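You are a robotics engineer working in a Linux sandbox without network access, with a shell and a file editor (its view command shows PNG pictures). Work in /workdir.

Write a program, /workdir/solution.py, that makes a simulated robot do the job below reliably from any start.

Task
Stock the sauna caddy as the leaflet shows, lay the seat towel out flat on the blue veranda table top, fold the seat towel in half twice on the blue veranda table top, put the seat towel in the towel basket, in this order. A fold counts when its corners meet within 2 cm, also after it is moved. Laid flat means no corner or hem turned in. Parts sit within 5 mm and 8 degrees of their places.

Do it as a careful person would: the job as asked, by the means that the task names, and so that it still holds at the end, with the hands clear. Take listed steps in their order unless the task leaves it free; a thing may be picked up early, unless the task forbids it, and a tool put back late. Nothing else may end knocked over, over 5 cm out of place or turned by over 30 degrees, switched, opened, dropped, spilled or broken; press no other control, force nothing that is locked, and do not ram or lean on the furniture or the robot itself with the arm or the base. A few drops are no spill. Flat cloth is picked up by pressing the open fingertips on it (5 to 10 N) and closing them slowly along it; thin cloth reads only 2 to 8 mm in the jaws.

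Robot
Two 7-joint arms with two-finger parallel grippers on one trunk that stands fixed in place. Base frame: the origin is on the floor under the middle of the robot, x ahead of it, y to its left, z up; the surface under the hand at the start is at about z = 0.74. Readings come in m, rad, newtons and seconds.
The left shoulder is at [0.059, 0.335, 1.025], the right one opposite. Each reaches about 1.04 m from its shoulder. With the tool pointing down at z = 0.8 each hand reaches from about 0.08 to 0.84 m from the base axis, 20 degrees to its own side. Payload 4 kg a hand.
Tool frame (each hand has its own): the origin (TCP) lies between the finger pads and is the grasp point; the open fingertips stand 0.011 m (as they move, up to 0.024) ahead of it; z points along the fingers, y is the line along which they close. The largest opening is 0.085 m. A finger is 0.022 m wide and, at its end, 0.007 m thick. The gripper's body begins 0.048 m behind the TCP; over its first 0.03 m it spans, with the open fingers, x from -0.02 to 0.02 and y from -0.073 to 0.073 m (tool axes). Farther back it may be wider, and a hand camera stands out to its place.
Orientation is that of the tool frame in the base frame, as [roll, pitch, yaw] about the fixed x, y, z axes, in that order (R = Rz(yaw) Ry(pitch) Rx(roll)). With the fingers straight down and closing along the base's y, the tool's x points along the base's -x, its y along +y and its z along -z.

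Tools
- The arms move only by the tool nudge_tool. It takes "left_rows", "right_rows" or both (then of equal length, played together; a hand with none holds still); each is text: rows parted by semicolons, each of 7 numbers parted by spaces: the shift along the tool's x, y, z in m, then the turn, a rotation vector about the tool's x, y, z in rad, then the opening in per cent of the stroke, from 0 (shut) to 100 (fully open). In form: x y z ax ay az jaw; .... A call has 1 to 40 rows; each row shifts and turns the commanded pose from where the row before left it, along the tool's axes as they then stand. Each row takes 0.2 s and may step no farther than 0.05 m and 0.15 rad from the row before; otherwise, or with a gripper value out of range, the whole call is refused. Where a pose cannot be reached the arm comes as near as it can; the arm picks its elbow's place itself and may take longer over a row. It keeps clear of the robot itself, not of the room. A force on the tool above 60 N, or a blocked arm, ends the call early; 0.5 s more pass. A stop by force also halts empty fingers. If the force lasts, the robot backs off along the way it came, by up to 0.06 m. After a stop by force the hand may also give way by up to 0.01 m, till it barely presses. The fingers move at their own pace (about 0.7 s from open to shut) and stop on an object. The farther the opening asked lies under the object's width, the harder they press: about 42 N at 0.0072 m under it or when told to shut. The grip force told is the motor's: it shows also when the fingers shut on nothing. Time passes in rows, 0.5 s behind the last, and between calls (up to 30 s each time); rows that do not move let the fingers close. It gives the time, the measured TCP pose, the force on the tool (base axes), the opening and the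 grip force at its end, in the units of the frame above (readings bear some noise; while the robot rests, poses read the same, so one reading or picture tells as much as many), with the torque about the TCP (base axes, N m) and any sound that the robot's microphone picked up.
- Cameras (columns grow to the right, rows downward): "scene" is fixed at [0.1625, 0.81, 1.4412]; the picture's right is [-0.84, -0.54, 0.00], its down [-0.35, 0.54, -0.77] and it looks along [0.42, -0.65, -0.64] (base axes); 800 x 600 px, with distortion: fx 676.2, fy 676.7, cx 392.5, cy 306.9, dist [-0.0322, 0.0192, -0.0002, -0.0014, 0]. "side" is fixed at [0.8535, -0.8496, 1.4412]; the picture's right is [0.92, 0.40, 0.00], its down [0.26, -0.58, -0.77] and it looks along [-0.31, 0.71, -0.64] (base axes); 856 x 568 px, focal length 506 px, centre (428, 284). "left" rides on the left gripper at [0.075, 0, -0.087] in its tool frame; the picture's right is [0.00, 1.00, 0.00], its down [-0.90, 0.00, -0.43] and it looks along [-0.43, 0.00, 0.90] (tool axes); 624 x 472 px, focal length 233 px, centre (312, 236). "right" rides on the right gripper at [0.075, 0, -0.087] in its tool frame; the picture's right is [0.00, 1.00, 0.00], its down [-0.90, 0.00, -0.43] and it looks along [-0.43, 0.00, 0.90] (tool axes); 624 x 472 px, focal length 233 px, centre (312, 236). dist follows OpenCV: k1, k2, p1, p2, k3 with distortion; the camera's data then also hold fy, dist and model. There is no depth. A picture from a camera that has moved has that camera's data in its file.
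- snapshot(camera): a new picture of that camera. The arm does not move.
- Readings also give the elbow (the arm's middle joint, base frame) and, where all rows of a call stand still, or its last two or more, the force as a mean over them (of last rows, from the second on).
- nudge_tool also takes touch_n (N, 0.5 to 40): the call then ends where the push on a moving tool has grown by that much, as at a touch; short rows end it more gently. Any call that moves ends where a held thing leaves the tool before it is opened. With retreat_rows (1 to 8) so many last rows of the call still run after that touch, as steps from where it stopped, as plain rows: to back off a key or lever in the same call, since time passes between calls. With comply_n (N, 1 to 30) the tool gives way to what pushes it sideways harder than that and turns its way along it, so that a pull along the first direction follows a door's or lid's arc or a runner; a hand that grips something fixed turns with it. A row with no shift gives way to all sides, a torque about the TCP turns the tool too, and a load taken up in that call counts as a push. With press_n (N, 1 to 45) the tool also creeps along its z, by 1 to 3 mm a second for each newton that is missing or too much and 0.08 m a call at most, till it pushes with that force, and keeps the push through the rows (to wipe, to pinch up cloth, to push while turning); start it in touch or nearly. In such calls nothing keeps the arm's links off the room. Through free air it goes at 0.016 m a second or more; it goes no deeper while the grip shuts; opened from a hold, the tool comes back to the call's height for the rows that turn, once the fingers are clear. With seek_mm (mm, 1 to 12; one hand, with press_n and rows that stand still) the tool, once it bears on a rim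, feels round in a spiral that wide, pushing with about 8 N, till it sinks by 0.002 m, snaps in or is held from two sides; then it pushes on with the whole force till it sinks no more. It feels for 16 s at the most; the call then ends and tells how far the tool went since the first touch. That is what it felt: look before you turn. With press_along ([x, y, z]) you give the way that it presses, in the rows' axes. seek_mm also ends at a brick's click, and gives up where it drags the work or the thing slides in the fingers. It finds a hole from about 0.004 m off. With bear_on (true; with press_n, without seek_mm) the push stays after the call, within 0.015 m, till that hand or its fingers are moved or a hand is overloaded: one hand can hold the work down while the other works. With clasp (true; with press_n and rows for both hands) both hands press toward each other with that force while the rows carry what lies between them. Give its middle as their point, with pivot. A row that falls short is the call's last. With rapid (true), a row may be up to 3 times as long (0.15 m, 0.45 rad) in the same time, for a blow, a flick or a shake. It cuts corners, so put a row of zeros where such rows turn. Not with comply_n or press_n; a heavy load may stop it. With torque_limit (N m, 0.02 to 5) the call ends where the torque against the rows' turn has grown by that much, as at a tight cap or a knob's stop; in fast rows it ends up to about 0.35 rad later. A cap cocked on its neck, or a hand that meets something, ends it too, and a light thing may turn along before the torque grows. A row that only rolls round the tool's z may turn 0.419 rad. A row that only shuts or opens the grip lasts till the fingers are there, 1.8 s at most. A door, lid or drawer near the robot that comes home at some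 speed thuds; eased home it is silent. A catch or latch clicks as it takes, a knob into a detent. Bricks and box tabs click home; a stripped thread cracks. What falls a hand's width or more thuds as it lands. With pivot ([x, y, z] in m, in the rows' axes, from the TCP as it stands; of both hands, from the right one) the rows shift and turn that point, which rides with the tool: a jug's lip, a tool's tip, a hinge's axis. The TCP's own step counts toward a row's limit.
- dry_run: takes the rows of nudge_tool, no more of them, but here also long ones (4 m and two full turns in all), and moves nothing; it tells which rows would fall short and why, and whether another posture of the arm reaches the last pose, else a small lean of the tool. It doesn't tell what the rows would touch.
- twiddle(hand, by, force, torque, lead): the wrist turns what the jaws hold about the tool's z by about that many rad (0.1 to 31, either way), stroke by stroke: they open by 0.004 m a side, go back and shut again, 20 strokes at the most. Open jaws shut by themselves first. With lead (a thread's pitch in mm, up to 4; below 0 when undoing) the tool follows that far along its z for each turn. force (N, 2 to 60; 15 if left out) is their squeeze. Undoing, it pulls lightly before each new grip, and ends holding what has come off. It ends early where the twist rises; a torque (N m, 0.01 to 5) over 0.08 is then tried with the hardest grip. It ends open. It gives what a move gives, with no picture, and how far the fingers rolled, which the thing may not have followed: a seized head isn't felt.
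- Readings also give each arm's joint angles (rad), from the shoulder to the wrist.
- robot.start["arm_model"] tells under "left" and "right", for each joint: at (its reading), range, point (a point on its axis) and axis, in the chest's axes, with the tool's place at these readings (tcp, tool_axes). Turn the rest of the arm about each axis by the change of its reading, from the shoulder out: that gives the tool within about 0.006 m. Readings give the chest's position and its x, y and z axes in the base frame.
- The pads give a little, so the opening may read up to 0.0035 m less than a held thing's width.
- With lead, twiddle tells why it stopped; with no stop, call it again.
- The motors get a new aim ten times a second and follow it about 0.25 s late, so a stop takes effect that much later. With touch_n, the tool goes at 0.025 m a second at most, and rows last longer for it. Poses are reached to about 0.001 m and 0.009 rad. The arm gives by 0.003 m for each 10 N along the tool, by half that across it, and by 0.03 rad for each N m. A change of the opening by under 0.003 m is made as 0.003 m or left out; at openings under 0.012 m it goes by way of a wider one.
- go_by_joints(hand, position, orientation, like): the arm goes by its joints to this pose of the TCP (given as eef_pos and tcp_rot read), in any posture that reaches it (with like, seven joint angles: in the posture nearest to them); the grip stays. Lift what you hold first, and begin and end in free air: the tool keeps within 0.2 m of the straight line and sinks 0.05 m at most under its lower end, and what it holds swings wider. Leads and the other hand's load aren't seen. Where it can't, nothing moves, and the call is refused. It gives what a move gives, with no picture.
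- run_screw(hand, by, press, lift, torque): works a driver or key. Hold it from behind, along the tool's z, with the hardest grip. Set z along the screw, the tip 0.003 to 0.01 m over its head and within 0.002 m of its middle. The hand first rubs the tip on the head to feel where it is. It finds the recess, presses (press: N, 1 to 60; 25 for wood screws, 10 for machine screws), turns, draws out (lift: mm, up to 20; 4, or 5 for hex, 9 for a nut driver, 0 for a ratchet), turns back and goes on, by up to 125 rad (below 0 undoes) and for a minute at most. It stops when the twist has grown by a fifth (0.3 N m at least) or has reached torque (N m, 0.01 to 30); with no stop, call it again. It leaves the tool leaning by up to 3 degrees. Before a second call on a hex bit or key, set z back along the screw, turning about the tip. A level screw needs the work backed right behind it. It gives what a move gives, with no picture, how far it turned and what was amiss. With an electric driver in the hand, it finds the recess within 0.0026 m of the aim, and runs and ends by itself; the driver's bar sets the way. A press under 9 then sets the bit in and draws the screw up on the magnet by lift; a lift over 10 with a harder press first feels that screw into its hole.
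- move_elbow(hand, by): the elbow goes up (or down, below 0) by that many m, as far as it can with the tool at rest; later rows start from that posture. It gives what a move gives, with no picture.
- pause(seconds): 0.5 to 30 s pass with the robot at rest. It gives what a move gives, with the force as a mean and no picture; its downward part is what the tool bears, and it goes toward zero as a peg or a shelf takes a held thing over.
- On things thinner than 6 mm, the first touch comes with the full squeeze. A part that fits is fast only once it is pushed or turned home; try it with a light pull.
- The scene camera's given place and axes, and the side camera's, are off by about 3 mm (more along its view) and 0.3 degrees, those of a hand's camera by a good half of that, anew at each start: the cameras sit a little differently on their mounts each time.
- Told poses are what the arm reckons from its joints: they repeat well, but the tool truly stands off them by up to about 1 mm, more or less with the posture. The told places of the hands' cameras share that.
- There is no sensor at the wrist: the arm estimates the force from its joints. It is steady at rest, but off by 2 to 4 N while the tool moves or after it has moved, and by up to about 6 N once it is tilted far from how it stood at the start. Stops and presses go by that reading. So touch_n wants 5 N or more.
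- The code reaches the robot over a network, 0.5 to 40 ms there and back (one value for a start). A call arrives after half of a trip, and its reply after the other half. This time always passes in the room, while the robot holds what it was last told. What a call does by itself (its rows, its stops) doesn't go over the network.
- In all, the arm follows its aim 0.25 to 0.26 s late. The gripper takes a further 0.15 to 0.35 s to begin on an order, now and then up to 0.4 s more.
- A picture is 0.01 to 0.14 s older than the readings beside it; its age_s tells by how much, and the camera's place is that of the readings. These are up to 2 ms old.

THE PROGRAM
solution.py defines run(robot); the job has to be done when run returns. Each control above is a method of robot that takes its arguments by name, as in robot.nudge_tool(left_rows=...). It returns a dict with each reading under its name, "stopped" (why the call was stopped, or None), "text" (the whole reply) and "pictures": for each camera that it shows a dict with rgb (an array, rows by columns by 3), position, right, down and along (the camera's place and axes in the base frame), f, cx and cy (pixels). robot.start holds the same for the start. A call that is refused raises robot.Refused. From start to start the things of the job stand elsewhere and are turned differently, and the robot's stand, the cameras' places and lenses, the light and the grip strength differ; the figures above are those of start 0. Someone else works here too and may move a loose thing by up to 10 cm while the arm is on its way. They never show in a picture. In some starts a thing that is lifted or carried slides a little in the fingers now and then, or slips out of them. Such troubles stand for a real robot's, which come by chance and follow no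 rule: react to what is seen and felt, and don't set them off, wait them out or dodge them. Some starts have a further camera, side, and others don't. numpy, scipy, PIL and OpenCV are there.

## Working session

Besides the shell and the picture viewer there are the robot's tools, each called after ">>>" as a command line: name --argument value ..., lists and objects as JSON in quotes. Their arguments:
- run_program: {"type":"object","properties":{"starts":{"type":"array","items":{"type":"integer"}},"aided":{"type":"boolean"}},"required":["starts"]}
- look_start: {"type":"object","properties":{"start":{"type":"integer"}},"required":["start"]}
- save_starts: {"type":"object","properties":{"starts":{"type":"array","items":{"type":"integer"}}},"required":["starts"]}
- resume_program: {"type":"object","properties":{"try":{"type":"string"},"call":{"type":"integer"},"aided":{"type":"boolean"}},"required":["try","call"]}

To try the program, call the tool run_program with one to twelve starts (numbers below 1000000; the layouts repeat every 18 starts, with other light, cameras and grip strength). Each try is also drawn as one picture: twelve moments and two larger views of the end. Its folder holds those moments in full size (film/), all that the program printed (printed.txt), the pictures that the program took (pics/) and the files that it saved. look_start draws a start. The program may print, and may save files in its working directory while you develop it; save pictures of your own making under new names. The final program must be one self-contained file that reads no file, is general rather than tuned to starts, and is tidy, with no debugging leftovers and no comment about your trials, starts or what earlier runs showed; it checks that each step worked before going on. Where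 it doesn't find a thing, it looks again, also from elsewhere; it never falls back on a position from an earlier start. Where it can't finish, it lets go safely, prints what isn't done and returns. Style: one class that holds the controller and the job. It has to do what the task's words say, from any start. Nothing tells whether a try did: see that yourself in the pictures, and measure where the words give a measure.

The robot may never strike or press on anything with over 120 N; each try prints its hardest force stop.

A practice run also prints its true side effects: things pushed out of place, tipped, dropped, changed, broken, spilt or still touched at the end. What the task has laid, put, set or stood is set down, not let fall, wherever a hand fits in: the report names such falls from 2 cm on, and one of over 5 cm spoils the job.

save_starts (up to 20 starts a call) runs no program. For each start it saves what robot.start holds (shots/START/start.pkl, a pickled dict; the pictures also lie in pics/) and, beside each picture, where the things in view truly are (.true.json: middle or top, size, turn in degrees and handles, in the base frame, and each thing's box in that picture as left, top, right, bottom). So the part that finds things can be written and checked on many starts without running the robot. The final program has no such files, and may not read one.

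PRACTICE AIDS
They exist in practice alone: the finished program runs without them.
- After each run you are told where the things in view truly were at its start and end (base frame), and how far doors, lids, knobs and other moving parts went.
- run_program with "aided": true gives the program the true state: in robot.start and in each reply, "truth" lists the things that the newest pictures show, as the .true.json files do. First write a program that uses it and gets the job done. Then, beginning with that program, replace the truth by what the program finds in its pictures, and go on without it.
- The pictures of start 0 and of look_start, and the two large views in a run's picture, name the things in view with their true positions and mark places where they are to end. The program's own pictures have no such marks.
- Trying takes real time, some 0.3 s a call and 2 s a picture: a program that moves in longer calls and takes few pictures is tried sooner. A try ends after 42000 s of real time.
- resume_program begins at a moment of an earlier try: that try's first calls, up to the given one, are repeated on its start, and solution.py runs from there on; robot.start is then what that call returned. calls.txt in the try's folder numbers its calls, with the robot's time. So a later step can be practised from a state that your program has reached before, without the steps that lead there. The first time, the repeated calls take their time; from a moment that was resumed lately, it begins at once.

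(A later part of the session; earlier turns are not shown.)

```bash
cd /workdir && wc -l dev/core.py && sed -n 1,640p dev/core.py
```

```text
1764 dev/core.py
"""Stock the sauna caddy, then spread the seat towel, fold it twice and put it in its basket."""
import re
from collections import namedtuple
from itertools import product

import cv2
import numpy as np
from scipy.optimize import least_squares
from scipy.spatial.distance import cdist
from scipy.spatial.transform import Rotation

STEPS = ("stock the caddy", "lay the towel flat", "fold it once", "fold it again", "put it in the basket")
TABLE = 0.74
STROKE = 0.085
UP = np.array([0.0, 0.0, 1.0])
SIDE = {"left": 1.0, "right": -1.0}
OTHER = {"left": "right", "right": "left"}
SHOULDER = {"left": np.array([0.06, 0.335, 1.025]), "right": np.array([0.06, -0.335, 1.025])}
UPPER_ARM, FOREARM = 0.421, 0.314
POSTURE = [-0.2, 0.35, -0.5, 1.45, 0.2, 1.4, 2.4]

# A hand's pose. At yaw 0 the fingers close along y and the camera is on the robot's side;
# pitch leans the fingers away from the camera, roll leans them to the left.
Pose = namedtuple("Pose", "x y z yaw pitch roll gap", defaults=(0.0, 0.0, STROKE))

# Where both hands hold the towel: their middle, the fingertips' height over the table, the direction
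# from the right hand to the left one, their distance, and how far the fingers lean forward and toward each other.
Hold = namedtuple("Hold", "x y lift angle span tilt splay", defaults=(0.0, 0.0))

# A round part: its outline as (radius, height) from the foot up, the colour of each stretch of the
# outline and of the top, the height of the fingertips on it, and its hole in the caddy's axes.
Part = namedtuple("Part", "name outline colours tips hole")
CAN = ((0.024, 0), (0.0265, 0.004), (0.0265, 0.083), (0.024, 0.092))
BOTTLE = ((0.017, 0), (0.017, 0.033), (0.017, 0.055), (0.017, 0.063), (0.0105, 0.074), (0.0115, 0.077), (0.0115, 0.09))
POT = ((0.0205, 0), (0.0205, 0.04), (0.021, 0.041), (0.021, 0.052))
SOAP = ((0.022, 0), (0.023, 0.002), (0.023, 0.034), (0.0215, 0.036))
BRUSH = ((0.0225, 0), (0.0225, 0.015), (0.024, 0.017), (0.024, 0.03), (0.011, 0.037), (0.011, 0.052),
         (0.0155, 0.054), (0.0155, 0.062), (0.012, 0.066))
PARTS = (  # in the leaflet's order
    Part("first can", CAN, (None, "red", None, "metal"), 0.05, (-0.035, 0.12)),
    Part("second can", CAN, (None, "red", None, "metal"), 0.05, (0.035, 0.12)),
    Part("green bottle", BOTTLE, ("green", None, "green", "green", None, "black", "black"), 0.036, (0.035, 0.043)),
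    Part("brown bottle", BOTTLE, ("brown", None, "brown", "brown", None, "black", "black"), 0.036, (-0.035, 0.043)),
    Part("balm pot", POT, ("white", None, "blue", "blue"), 0.026, (0.035, -0.034)),
    Part("grey bottle", BOTTLE, ("grey", None, "grey", "grey", None, "black", "black"), 0.036, (-0.035, -0.034)),
    Part("soap", SOAP, (None, "yellow", None, "yellow"), 0.0215, (-0.035, -0.111)),
    Part("brush", BRUSH, (None,) + ("wood",) * 8, 0.0215, (0.035, -0.111)),
)
CADDY_SIZE = (0.144, 0.32)
CADDY_TOP = TABLE + 0.022
CADDY_FLOOR = TABLE + 0.008
HOLE_PLAY = 0.0015
TALLEST = TABLE + 0.1
CARRY = 0.13  # how high a part is lifted: clear of the others even if it slides down in the fingers
LEAFLET = (0.181, 0.42, 0.265)  # depth, width and height of the leaning sheet
BASKET = (0.275, 0.225, 0.04)
TABLE_DEPTH = 0.69
CROSSBAR = 0.19  # how far forward the bar reaches on which the arms stand
TOWEL = (0.43, 0.33)
HALF = (0.43, 0.165)
QUARTER = (0.215, 0.165)
STRIPE_PITCH = 0.068
CELL = 0.0015  # the grain of the towel's maps
LEAN = 0.5  # how far the fingers lean forward as they let a pinch go, so that it unfolds outward
LAYER = 0.0024
LIP = 0.021  # how much of a hem stands between the fingers once it is turned up
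OVERHANG = 0.013  # how far an edge stands out over the table's to be scooped
STAGGER = 0.0025  # how much shorter each further layer may be
NEAREST = 0.225  # where the table's edge is so near that the hands can only scoop side by side straight ahead
SQUEEZED = {1: 0.0007, 2: 0.0019, 4: 0.0033}  # the least that the jaws read on so many layers
# The ways of the fingertip that scoops an edge up and lets it go: how far inside, how high, the opening, and the lean inward.
SCOOP = np.array([(-12, 14, 60, 0), (-5, 2, 85, 320), (1, -18, 85, 320), (4, -18, 85, 320), (5.5, -13, 85, 320), (7, -8, 85, 320),
                  (8.5, -3, 85, 320), (10, 2, 85, 320), *np.linspace((12, 7, 78, 320), (21, 8, 0, 320), 12), (21, 8, 0, 320)]) / 1000
UNSCOOP = np.array([(12, 8, 30, 320), (0, 8, 30, 200), (-12, 8, 30, 150), (-12, 14, 60, 0)]) / 1000
# The ways of a held edge, in lengths of the cloth that hangs from it. A swing: how far before the crease, how high, and
# what share of their last lean the fingers have. A descent: how far from where it hung, how high, and the fingers' lean.
SWING = ((0.8, 0.33, -0.1), (0.61, 0.57, -0.1), (0.35, 0.76, -0.05), (0.1, 0.86, 0.0), (-0.1, 0.87, 0.1), (-0.35, 0.78, 0.3),
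         (-0.6, 0.6, 0.55), (-0.82, 0.37, 0.75), (-0.97, 0.13, 1.0), (-1.0, 0.0, 1.0))
DESCENT = ((0, 1.3, 0), (0, 1.0, 0), (0.15, 0.92, 0), (0.45, 0.73, 0.1), (0.75, 0.44, 0.2), (0.95, 0.13, 0.35), (1.04, 0, 0.35))
LEAVE = ((0.0, 0.0), (0.012, 0.002), (0.025, 0.007), (0.028, 0.03))  # how far ahead and how high a hand goes as it lets an edge go
READY = Hold(0.45, 0.0, 0.25, np.pi / 2, 0.5)
PIN = 0.072  # how far inside a tip the cloth is pinned for ironing
SKIM = 0.004  # how far over the cloth the ironing finger passes
FLAT = 0.01  # how much a flat towel's outline may lack at a corner
PATIENCE = 1500  # seconds after which the towel is not opened anew
SQUARE = np.array([(-0.5, -0.5), (0.5, -0.5), (0.5, 0.5), (-0.5, 0.5)])

# Cloth as seen from above: its outline (counter-clockwise) and area, a map of its red stripes with the
# place of that map's first cell, and whether the picture's border cuts it.
Cloth = namedtuple("Cloth", "outline area origin red cut")

# A hem as a polyline with the cloth on its left, the length of cloth that hangs from it, and how whole it looks.
Hem = namedtuple("Hem", "line drop merit")

# The holds of a lay: where the cloth is taken, lifted, drawn down, and left.
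Lay = namedtuple("Lay", "grip up down off")

# Colours as the middle and the spread of log(red / green), log(blue / green) and log(brightness).
COLOURS = {
    "table": ((-0.42, 0.26, -0.7), (0.14, 0.09, 0.6)), "black": ((0.06, -0.03, -1.45), (0.14, 0.12, 0.4)),
    "blue": ((-0.42, 0.41, -0.22), (0.15, 0.09, 0.25)), "brown": ((0.37, -0.28, -1.2), (0.14, 0.2, 0.4)),
    "green": ((-0.53, -0.42, -1.1), (0.16, 0.18, 0.45)), "grey": ((-0.02, 0.03, -0.8), (0.09, 0.08, 0.35)),
    "metal": ((0.32, -0.3, -0.55), (0.18, 0.24, 0.35)), "red": ((1.1, 0.27, -0.7), (0.35, 0.16, 0.4)),
    "white": ((0.02, -0.03, -0.45), (0.08, 0.08, 0.45)), "wood": ((0.33, -0.5, -0.3), (0.08, 0.11, 0.4)),
    "yellow": ((0.07, -0.52, -0.2), (0.09, 0.2, 0.3)),
}


def spin(angle):
    """The matrix that turns plane vectors by an angle."""
    c, s = np.cos(angle), np.sin(angle)
    return np.array([[c, -s], [s, c]])


def heading(angle):
    return np.stack([np.cos(angle), np.sin(angle)], -1)


def bearing(vector):
    return np.arctan2(vector[1], vector[0])


def wrap(angle):
    return (angle + np.pi) % (2 * np.pi) - np.pi


def unit(vectors):
    return vectors / np.maximum(np.linalg.norm(vectors, axis=-1, keepdims=True), 1e-12)


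def raised(points, z):
    """Plane points as space points at a height."""
    points = np.asarray(points, float)
    return np.concatenate([points, np.broadcast_to(z, points.shape[:-1])[..., None]], -1)


def tool_axes(pose):
    return Rotation.from_euler("ZYX", [pose.yaw, -pose.pitch, pose.roll]).as_matrix() * [-1, 1, -1]


def row_text(start, poses):
    """The rows that lead a tool from a start (place and axes) through some poses."""
    frames = [start] + [(np.array(pose[:3]), tool_axes(pose)) for pose in poses]
    steps = [np.r_[(place - last_place) @ last_axes, Rotation.from_matrix(last_axes.T @ axes).as_rotvec()]
             for (last_place, last_axes), (place, axes) in zip(frames, frames[1:])]
    return "; ".join(" ".join(f"{value:.5f}" for value in step) + f" {100 * np.clip(pose.gap / STROKE, 0, 1):.1f}"
                     for step, pose in zip(steps, poses))


def tip_reach(gap):
    """How far the fingertips stand ahead of the grasp point."""
    return np.sqrt(0.057 ** 2 - (max(gap, 0.0) / 2 - 0.005) ** 2) - 0.0325


def hand_boxes(gap):
    """The hand as boxes (low corner, high corner) in the tool's axes; the first six are the fingers."""
    tip, half = tip_reach(gap), max(gap, 0.0) / 2
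    finger = [((-0.011, half, tip - 0.042), (0.011, half + 0.015, tip)),
              ((-0.02, half + 0.004, tip - 0.062), (0.02, half + 0.034, tip - 0.04)),
              ((-0.02, 0.0, -0.1), (0.02, 0.058 + half / 3, -0.048))]
    mirrored = [((a[0], -b[1], a[2]), (b[0], -a[1], b[2])) for a, b in finger]
    body = [((-0.058, -0.025, -0.12), (0.0, 0.025, -0.079)), ((-0.04, -0.04, -0.2), (0.04, 0.04, -0.098)),
            ((0.066, -0.016, -0.115), (0.102, 0.016, -0.079)), ((0.0, -0.047, -0.175), (0.082, 0.047, -0.132))]
    return np.array(finger + mirrored + body)


def box_points(boxes, spacing):
    """Points that fill boxes, corners included."""
    clouds = []
    for low, high in boxes:
        ticks = [np.linspace(a, b, 2 + int((b - a) / spacing)) for a, b in zip(low, high)]
        clouds.append(np.stack(np.meshgrid(*ticks), -1).reshape(-1, 3))
    return np.vstack(clouds)


def radius(part):
    return max(r for r, _ in part.outline)


def height(part):
    return part.outline[-1][1]


def project(view, points):
    """Pixels (column, row) of space points."""
    local = (points - view["origin"]) @ view["axes"].T
    return view["centre"] + view["f"] * local[..., :2] / np.maximum(local[..., 2:], 1e-3)


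def sample(image, pixels):
    """An image's values at pixels; zero outside it."""
    flat = np.ascontiguousarray(pixels, np.float32).reshape(-1, 2)
    rows = -(-len(flat) // 1024)
    grid = np.resize(flat, (rows, 1024, 2))
    values = cv2.remap(image, grid, None, cv2.INTER_LINEAR, borderMode=cv2.BORDER_CONSTANT)
    return values.reshape(rows * 1024, -1)[:len(flat)].reshape(pixels.shape[:-1] + image.shape[2:])


def plane_grid(low, high, cell):
    """Plane points whose first index runs along x and whose second along y."""
    return np.stack(np.meshgrid(np.arange(low[0], high[0], cell), np.arange(low[1], high[1], cell), indexing="ij"), -1)


def remounted(view, mount):
    """The view with its camera shifted and turned on its mount."""
    told_origin, told_axes = view["told"]
    return dict(view, origin=told_origin + mount[:3] @ told_axes,
                axes=Rotation.from_rotvec(mount[3:]).as_matrix() @ told_axes)


def image_normals(view, points, tangents):
    """Pixels of points on an edge, and the edge's normals in the picture."""
    pixels = project(view, points)
    along = unit(project(view, points + 1e-4 * tangents) - pixels)
    return pixels, along[:, ::-1] * [-1, 1]


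def caddy_edges():
    """Points on the edges of the caddy's top, and tangents that have the wood on their left."""
    points, tangents = [], []
    corners = np.array([(-1, -1), (1, -1), (1, 1), (-1, 1)]) * CADDY_SIZE / 2
    for a, b in zip(corners, np.roll(corners, -1, 0)):
        shares = np.linspace(0.04, 0.96, int(np.linalg.norm(b - a) / 0.008))[:, None]
        points.append(a + shares * (b - a))
        tangents.append(unit(b - a) + 0 * shares)
    angles = np.linspace(0, 2 * np.pi, 24, endpoint=False)
    for part in PARTS:
        points.append(part.hole + (radius(part) + HOLE_PLAY) * heading(angles))
        tangents.append(heading(angles - np.pi / 2))
    return np.vstack(points), np.vstack(tangents)


def placed(frame, points):
    """Points given in the axes of a frame (x, y, yaw), in the base frame."""
    return frame[:2] + np.asarray(points) @ spin(frame[2]).T


def within(frame, points):
    """Points of the base frame in the axes of a frame."""
    return (np.asarray(points) - frame[:2]) @ spin(frame[2])


def part_contour(part, foot, axis, eye):
    """The edges of a part that show from an eye point: points and tangents."""
    r, h = np.array(part.outline).T
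    toward = eye - foot
    across = toward - axis * (toward @ axis)
    u = unit(across + 1e-9 * np.cross(axis, [0.3, 0.5, 0.8]))
    v = np.cross(axis, u)
    points, tangents = [], []
    angles = np.linspace(0, 2 * np.pi, 40, endpoint=False)[:, None]
    ring, round_ring = np.cos(angles) * u + np.sin(angles) * v, np.cos(angles) * v - np.sin(angles) * u
    slopes = np.arctan2(np.diff(r), np.diff(h))
    for i in range(len(r)):
        if i in (0, len(r) - 1) or slopes[i - 1] - slopes[i] > 0.2:
            points.append(foot + h[i] * axis + r[i] * ring)
            tangents.append(round_ring)
    for i in np.flatnonzero((np.abs(slopes) < 0.05) & (np.diff(h) > 0.005)):
        if np.linalg.norm(across) > r[i]:
            graze = np.arccos(r[i] / np.linalg.norm(across))
            levels = np.arange(h[i] + 0.002, h[i + 1], 0.004)[:, None]
            for angle in (graze, -graze):
                points.append(foot + levels * axis + r[i] * (np.cos(angle) * u + np.sin(angle) * v))
                tangents.append(axis + 0 * levels)
    points, tangents = np.vstack(points), np.vstack(tangents)
    sight = points[:, None] - foot + np.linspace(0.001, 0.1, 50)[:, None] * unit(eye - points)[:, None]
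    level = sight @ axis
    spread = np.linalg.norm(sight - level[..., None] * axis, axis=-1)
    shown = ~np.any(spread < np.interp(level, h, r, left=0, right=0) - 0.0004, axis=1)
    return points[shown], tangents[shown]


def likeness(view, colour):
    """How much each pixel looks like a colour rather than like the table or anything else (0 to 1)."""
    def density(name):
        middle, spread = np.float32(COLOURS[name])
        return np.exp(-0.5 * np.sum(((view["tint"] - middle) / spread) ** 2, axis=-1))

    if colour not in view:
        view[colour] = density(colour) / (density(colour) + density("table") + 0.05)
    return view[colour]


def part_skin(part):
    """Spots on a part: colour, radius, angle from the viewer's side, height, outward and upward normal."""
    spots = [(part.colours[-1], 0.65 * part.outline[-1][0], angle, height(part), 0.0, 1.0) for angle in range(6)]
    for (r0, h0), (r1, h1), colour in zip(part.outline, part.outline[1:], part.colours):
        length = np.hypot(r1 - r0, h1 - h0)
        for share in ((0.5,) if length < 0.02 else (0.2, 0.5, 0.8)) if colour else ():
            spots += [(colour, r0 + share * (r1 - r0), angle, h0 + share * (h1 - h0), (h1 - h0) / length, (r0 - r1) / length)
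                      for angle in (-0.8, 0.0, 0.8)]
    return spots


def colour_match(views, part, feet, axis=UP):
    """How well the pictures show a part's colours where it would be with each of some feet (0 to 1)."""
    total, weights = 0.0, 0.0
    for view in views:
        toward = unit(view["origin"] - feet)
        flank = unit(np.cross(axis, toward))
        face = np.cross(flank, axis)
< truncated lines 304-350 >
...ixels)
    across = np.linalg.norm(gx * normals[:, :1] + gy * normals[:, 1:], axis=-1)
    along = np.linalg.norm(gx * normals[:, 1:] - gy * normals[:, :1], axis=-1)
    strength = np.maximum(across - along, 0)
    free = sample(view["free"], pixels)
    return np.mean(free * strength / (strength + 0.04), axis=1), free.mean(1)


def locate_part(views, part, foot, span, axis=UP):
    """Lay a part's outline on the pictures' edges, up to a span from a foot. Returns foot and support."""
    for reach, cell in ((span, max(span / 12, 0.001)), (max(span / 10, 0.001), 0.00025)):
        shifts = raised(plane_grid((-reach, -reach), (reach + cell / 2,) * 2, cell).reshape(-1, 2), 0.0)
        on_edges, in_view = np.sum([edge_support(view, *part_contour(part, foot, axis, view["origin"]), shifts)
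                                    for view in views], axis=0)
        support = on_edges / np.maximum(in_view, 0.4 * len(views))
        foot = foot + shifts[np.argmax(support)]
    return foot, support.max()


def locate_lying(views, part, middle, angle, span):
    """Lay a lying part's outline on the pictures' edges, either way round. Returns merit, middle and the bearing of its top."""
    fits = []
    for turn in angle + np.add.outer((0.0, np.pi), span * np.linspace(-24, 24, 7)).ravel():
        half = raised(heading(turn), 0.0) * height(part) / 2
        foot, support = locate_part(views, part, raised(middle, TABLE + radius(part)) - half, span, unit(half))
        fits.append((support ** 2 * colour_match(views, part, foot[None], unit(half))[0], (foot + half)[:2], turn))
    return max(fits, key=lambda fit: fit[0])


def find_lying(views, part, places):
    """The best fit of a part that lies on its side near one of some places."""
    angles = np.arange(0, 2 * np.pi, np.pi / 10)
    match = np.array([colour_match(views, part, raised(places, TABLE + radius(part)) - axis * height(part) / 2, axis)
                      for axis in raised(heading(angles), 0.0)])
    return max((locate_lying(views, part, places[match[turn].argmax()], angles[turn], 0.008) for turn in np.argsort(-match.max(1))[:5]),
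               key=lambda fit: fit[0])


def astride(part, place, level, yaw, pitch, roll=0.0):
    """The pose in which the fingertips reach just past a point of a part's axis, at a place and a level over the table."""
    pose = Pose(0, 0, 0, yaw, pitch, roll, 2 * radius(part) + 0.012)
    return Pose(*(raised(place, TABLE + level) - (tip_reach(2 * radius(part)) - 0.008) * tool_axes(pose)[:, 2]), *pose[3:])


def rim(corners, count):
    """Points along a flat outline's sides, away from its corners, and directions that lead inward."""
    points, inward = [], []
    for a, b, c in zip(corners, np.roll(corners, -1, 0), np.roll(corners, -2, 0)):
        shares = np.linspace(0.12, 0.88, count)[:, None]
        points.append(a + shares * (b - a))
        inward.append(unit(c - b) + 0 * shares)
    return np.vstack(points), np.vstack(inward)


def fit_outline(views, shade, corners, low, high):
    """The frame (x, y, yaw) between two bounds in which a light rectangle stands out best, and how well."""
    points, inward = rim(np.array(corners), 6)
    images = [shade(view["soft"]) for view in views]
    for cell in (0.012, 0.004, 0.0015):
        shifts = raised(plane_grid(low, high, cell).reshape(-1, 1, 2), 0.0)
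        best = (-1.0, None)
        for yaw in np.arange(low[2], high[2], 5 * cell):
            turn = Rotation.from_rotvec(yaw * UP).as_matrix()
            total, weights = 0.0, 0.0
            for view, image in zip(views, images):
                inner, outer = (project(view, shifts + (points + way * (cell + 0.001) * inward) @ turn.T) for way in (1, -1))
                free = sample(view["free"], inner) * sample(view["free"], outer)
                total = total + np.sum(free * np.tanh(10 * (sample(image, inner) - sample(image, outer))), axis=1)
                weights = weights + free.sum(1)
            merit = total / (weights + 3.0 * len(views))
            if merit.max() > best[0]:
                best = merit.max(), np.r_[shifts[np.argmax(merit), 0, :2], yaw]
        low, high = (best[1] + way * cell * np.array([1.2, 1.2, 6]) for way in (-1, 1))
    return best[1], best[0]


def find_leaflet(views):
    depth, width, top = LEAFLET
    corners = [(0, -width / 2, TABLE), (depth, -width / 2, TABLE + top), (depth, width / 2, TABLE + top), (0, width / 2, TABLE)]
    return fit_outline(views, lambda soft: soft.min(-1), corners, (0.5, -0.1, -0.4), (0.95, 0.7, 0.4))


def find_basket(views, low=(0.3, -0.65, -0.8), high=(0.8, -0.1, 0.8)):
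    corners = np.array([(-0.5, -0.5, 1), (0.5, -0.5, 1), (0.5, 0.5, 1), (-0.5, 0.5, 1)]) * BASKET + TABLE * UP
    return fit_outline(views, lambda soft: soft[..., 0] - 0.5 * soft[..., 2], corners, low, high)


def warmth(view, grid, z=TABLE + 0.003):
    """For the points of a level grid: log(red / blue), log(red / green), red, and whether they are in view."""
    pixels = project(view, raised(grid, z))
    red, green, blue = np.moveaxis(np.log(sample(view["rgb"], pixels) + 0.02), -1, 0)
    return cv2.GaussianBlur(red - blue, (0, 0), 0.8), red - green, np.exp(red), sample(view["free"], pixels) > 0.5


def table_front(view):
    """The x of the table's front edge, or None if too little of it shows."""
    grid = plane_grid((0.1, -0.4), (0.7, 0.4), 0.003)
    warm, _, _, shown = warmth(view, grid)
    blue = cv2.morphologyEx(np.uint8(shown & (warm < np.percentile(warm[shown], 8) + 0.3)), cv2.MORPH_OPEN, np.ones((9, 9)))
    first = blue.argmax(0)
    edge = grid[first[(first > 3) & shown[first - 3, np.arange(len(first))]], 0, 0]
    return np.percentile(edge, 30) if len(edge) > 40 else None


def sight_corner(view, corner, side, z):
    """Where the far edge and a side edge (1 left, -1 right) of cloth meet, near an expected corner."""
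    across = np.arange(-0.03, 0.0301, 0.001)
    ways = np.array([(1.0, 0.0), (0.0, side)])
    for outward, along in (ways, ways[::-1], ways):
        warm = warmth(view, corner + across[:, None] * outward - np.arange(0.012, 0.04, 0.002)[:, None, None] * along, z)[0]
        table = np.median(warm[:, -4:])
        cloth = np.cumsum((warm > table + 0.5 * max(np.percentile(warm[:, :8], 30) - table, 0.4))[:, ::-1], axis=1) > 0
        corner = corner + (across[0] + 0.001 * np.median(cloth.sum(1) - 0.5)) * outward
    return corner


def map_cloth(view, grid, clear):
    """The largest red-striped thing that lies on the clear part of the blue table, or None."""
    warm, redness, light, shown = warmth(view, grid)
    clear = clear & shown
    table = np.percentile(warm[clear], 20) if clear.any() else 0.0
    other = clear & (warm > table + 0.35)
    if other.sum() < 3000:
        return None
    lit = light > 0.38 * np.percentile(light[other], 95)  # the table is warm too where it lies in deep shadow
    mask = np.uint8(clear & lit & (warm > 0.4 * table + 0.6 * np.median(warm[other & lit])))
    mask = cv2.morphologyEx(cv2.morphologyEx(mask, cv2.MORPH_CLOSE, np.ones((3, 3))), cv2.MORPH_OPEN, np.ones((2, 2)))
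    stripes = redness > np.median(redness[other & lit]) + 0.35
    contours = cv2.findContours(mask, cv2.RETR_EXTERNAL, cv2.CHAIN_APPROX_NONE)[0]
    for contour in sorted(contours, key=cv2.contourArea, reverse=True)[:3]:
        mask = cv2.drawContours(np.zeros_like(mask), [contour], 0, 1, cv2.FILLED)
        if np.sum(mask & stripes) > 100:
            return Cloth(grid[0, 0] + contour[:, 0, ::-1] * CELL, mask.sum() * CELL ** 2, grid[0, 0],
                         np.float32(mask & stripes), np.any(cv2.dilate(mask, np.ones((7, 7))) & ~shown))
    return None


def spaced(outline, step):
    """A closed outline's points at equal steps."""
    closed = np.vstack([outline, outline[:1]])
    way = np.r_[0, np.cumsum(np.linalg.norm(np.diff(closed, axis=0), axis=1))]
    ticks = np.arange(0, way[-1], step)
    return np.stack([np.interp(ticks, way, column) for column in closed.T], -1)


def vertices(outline, play):
    """The corners of the polygon that follows an outline within some play."""
    return cv2.approxPolyDP(np.float32(outline), play, True)[:, 0].astype(float)


def leftward(vector):
    return unit(vector)[..., ::-1] * [-1, 1]


def red_along(cloth, line, depths):
    """For points along a polyline with the cloth on its left: whether red lies at any of some depths inside."""
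    length = np.linalg.norm(np.diff(line, axis=0), axis=1).sum()
    probes = spaced(line, 0.002)[:int(length / 0.002) + 1, None] + np.array(depths)[:, None] * leftward(line[-1] - line[0])
    return sample(cloth.red, ((probes - cloth.origin) / CELL)[..., ::-1]).max(1) > 0.5


def leg(cloth, point, reach):
    """The way from a point of the outline to the one that lies a reach farther along it (or back, below 0)."""
    onward = np.roll(cloth.outline, -np.linalg.norm(cloth.outline - point, axis=1).argmin(), 0)[::int(np.sign(reach))]
    return onward[np.argmax(np.linalg.norm(onward - point, axis=1) > abs(reach))] - point


def bluntness(cloth, point, reaches):
    """How far the outline is from a square corner with straight legs at a point (rad)."""
    ahead, behind = (np.array([bearing(leg(cloth, point, way * reach)) for reach in reaches]) for way in (1, -1))
    return np.abs(wrap(behind[:, None] - ahead - np.pi / 2)).max()


def find_hems(cloth):
    """Stretches of the outline that look like hems; the stripes run along the short hems and across the long ones."""
    corners = vertices(cloth.outline, 0.003)
    blunt = np.array([min(bluntness(cloth, corner, (0.025, 0.06)), 1.0) for corner in corners])
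    hems = []
    for first in range(len(corners)):
        for count in range(2, min(len(corners), 10) + 1):
            chosen = (first + np.arange(count)) % len(corners)
            line = corners[chosen]
            chord = np.linalg.norm(line[-1] - line[0])
            if not 0.235 < chord < TOWEL[0] + 0.025 or np.any(unit(np.diff(line, axis=0)) @ unit(line[-1] - line[0]) < 0.7):
                continue
            flaws = 0.15 * blunt[chosen[[0, -1]]].sum() + 2 * np.abs((line - line[0]) @ leftward(line[-1] - line[0])).max()
            lined = red_along(cloth, line, np.arange(0.001, 0.022, 0.002)).mean()
            crossings = 0.002 * np.diff(np.flatnonzero(np.diff(np.int8(red_along(cloth, line, (0.012, 0.014)))) > 0))
            if lined > 0.8 and chord < TOWEL[1] + 0.025:
                hems.append(Hem(line, TOWEL[0], chord / TOWEL[1] - flaws - (1 - lined)))
            elif chord > 0.8 * TOWEL[0] and np.sum(np.abs(crossings - STRIPE_PITCH) < 0.007) >= 4:
                hems.append(Hem(line, TOWEL[1], chord / TOWEL[0] - flaws))
    return hems


def find_corners(cloth):
    """Places where the outline shows one of the towel's own corners, and the way from each into the cloth."""
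    found = []
    for point in vertices(cloth.outline, 0.003):
        ahead, behind = leg(cloth, point, 0.035), leg(cloth, point, -0.035)
        lined = [red_along(cloth, point + np.array(line), np.arange(0.001, 0.022, 0.002)).mean()
                 for line in ((0.15 * ahead, ahead), (behind, 0.15 * behind))]
        if bluntness(cloth, point, (0.018, 0.035)) < 0.45 and max(lined) > 0.85 and min(lined) < 0.7:
            found.append((point, unit(unit(ahead) + unit(behind))))
    return found


def find_tip(cloth, direction):
    """The outline's farthest point in a direction, and the way from there into the cloth."""
    tip = cloth.outline[np.argmax(cloth.outline @ direction)]
    ahead, behind = bearing(leg(cloth, tip, 0.035)), bearing(leg(cloth, tip, -0.035))
    return tip, heading(ahead + (behind - ahead) % (2 * np.pi) / 2)


def fit_sheet(cloth):
    """The four corners of straight sides laid along the outline, and how far the outline strays from them."""
    points = spaced(cloth.outline, 0.003)
    corners = cv2.boxPoints(cv2.minAreaRect(np.float32(points))).astype(float)
    for _ in range(3):
        normals = leftward(np.roll(corners, -1, 0) - corners)
        nearest = np.abs(np.sum((points[:, None] - corners) * normals, axis=-1)).argmin(1)
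        if np.bincount(nearest, minlength=4).min() < 5:
            break
        lines = np.array([cv2.fitLine(np.float32(1000 * points[nearest == side]), cv2.DIST_L1, 0, 0.01, 0.01)[:, 0]
                          for side in range(4)])
        normals = leftward(lines[:, :2])
        levels = np.sum(normals * lines[:, 2:], axis=1) / 1000
        corners = np.array([np.linalg.lstsq(normals[[side - 1, side]], levels[[side - 1, side]], rcond=None)[0]
                            for side in range(4)])
    strays = np.linalg.norm(spaced(corners, 0.002)[:, None] - points, axis=-1)
    return corners, max(strays.min(0).max(), strays.min(1).max())


def edges(corners, way):
    """A sheet's rear and front edge along a way, each from its right end to its left one."""
    pairs = np.split(corners[np.argsort(corners @ way)], 2)
    return np.array([pair[np.argsort(pair @ leftward(way))] for pair in pairs])


def inset(edge, distance):
    """The point of an edge at a distance from its start, or from its end if the distance is below 0."""
    return edge[int(distance < 0)] + distance * unit(edge[1] - edge[0])


def squared(corners, side, size):
    """A folded sheet's corners as its open side (0 right, 1 left) tells them; the creases stand too high to be measured."""
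    near, far = edges(corners, heading(0.0))[:, side]
    return placed(np.r_[(near + far) / 2, bearing(far - near)], (SQUARE + (0.0, 0.5 - side)) * size)


def hold_between(left, right):
    """The hold whose fingertips are at two points, given as x, y and height over the table."""
    return Hold(*(left + right) / 2, np.pi / 2 + wrap(bearing(left - right) - np.pi / 2), np.linalg.norm(left - right))


def forward(hold):
    return heading(hold.angle - np.pi / 2)


def wrist(pose):
    return pose[:3] - 0.31 * tool_axes(pose)[:, 2]


def forearm(hand, pose):
    """Points along a forearm whose elbow is up."""
    arm = wrist(pose) - SHOULDER[hand]
    span = np.linalg.norm(arm)
    along = min((span ** 2 + UPPER_ARM ** 2 - FOREARM ** 2) / (2 * span), UPPER_ARM)
    elbow = along * unit(arm) + np.sqrt(UPPER_ARM ** 2 - along ** 2) * unit(np.cross(arm, np.cross(UP, arm)))
    return SHOULDER[hand] + np.linspace(elbow, arm, 20)


def shifted(hold, step, rise=0.0):
    return hold._replace(x=hold.x + step[0], y=hold.y + step[1], lift=hold.lift + rise)


class SaunaJob:
    """The controller of both arms and the job that they do."""

    def __init__(self, robot):
        self.robot = robot
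        self.state = robot.start
        self.mount = {hand: np.zeros(6) for hand in SIDE}
        self.goal = {hand: Pose(0, 0, 0, 0.0) for hand in SIDE}
        for hand in SIDE:
            self.resync(hand)
        self.caddy = None
        self.leaflet = None
        self.basket = None
        self.front = None
        self.site = None
        self.hold = None
        self.lip = LIP
```

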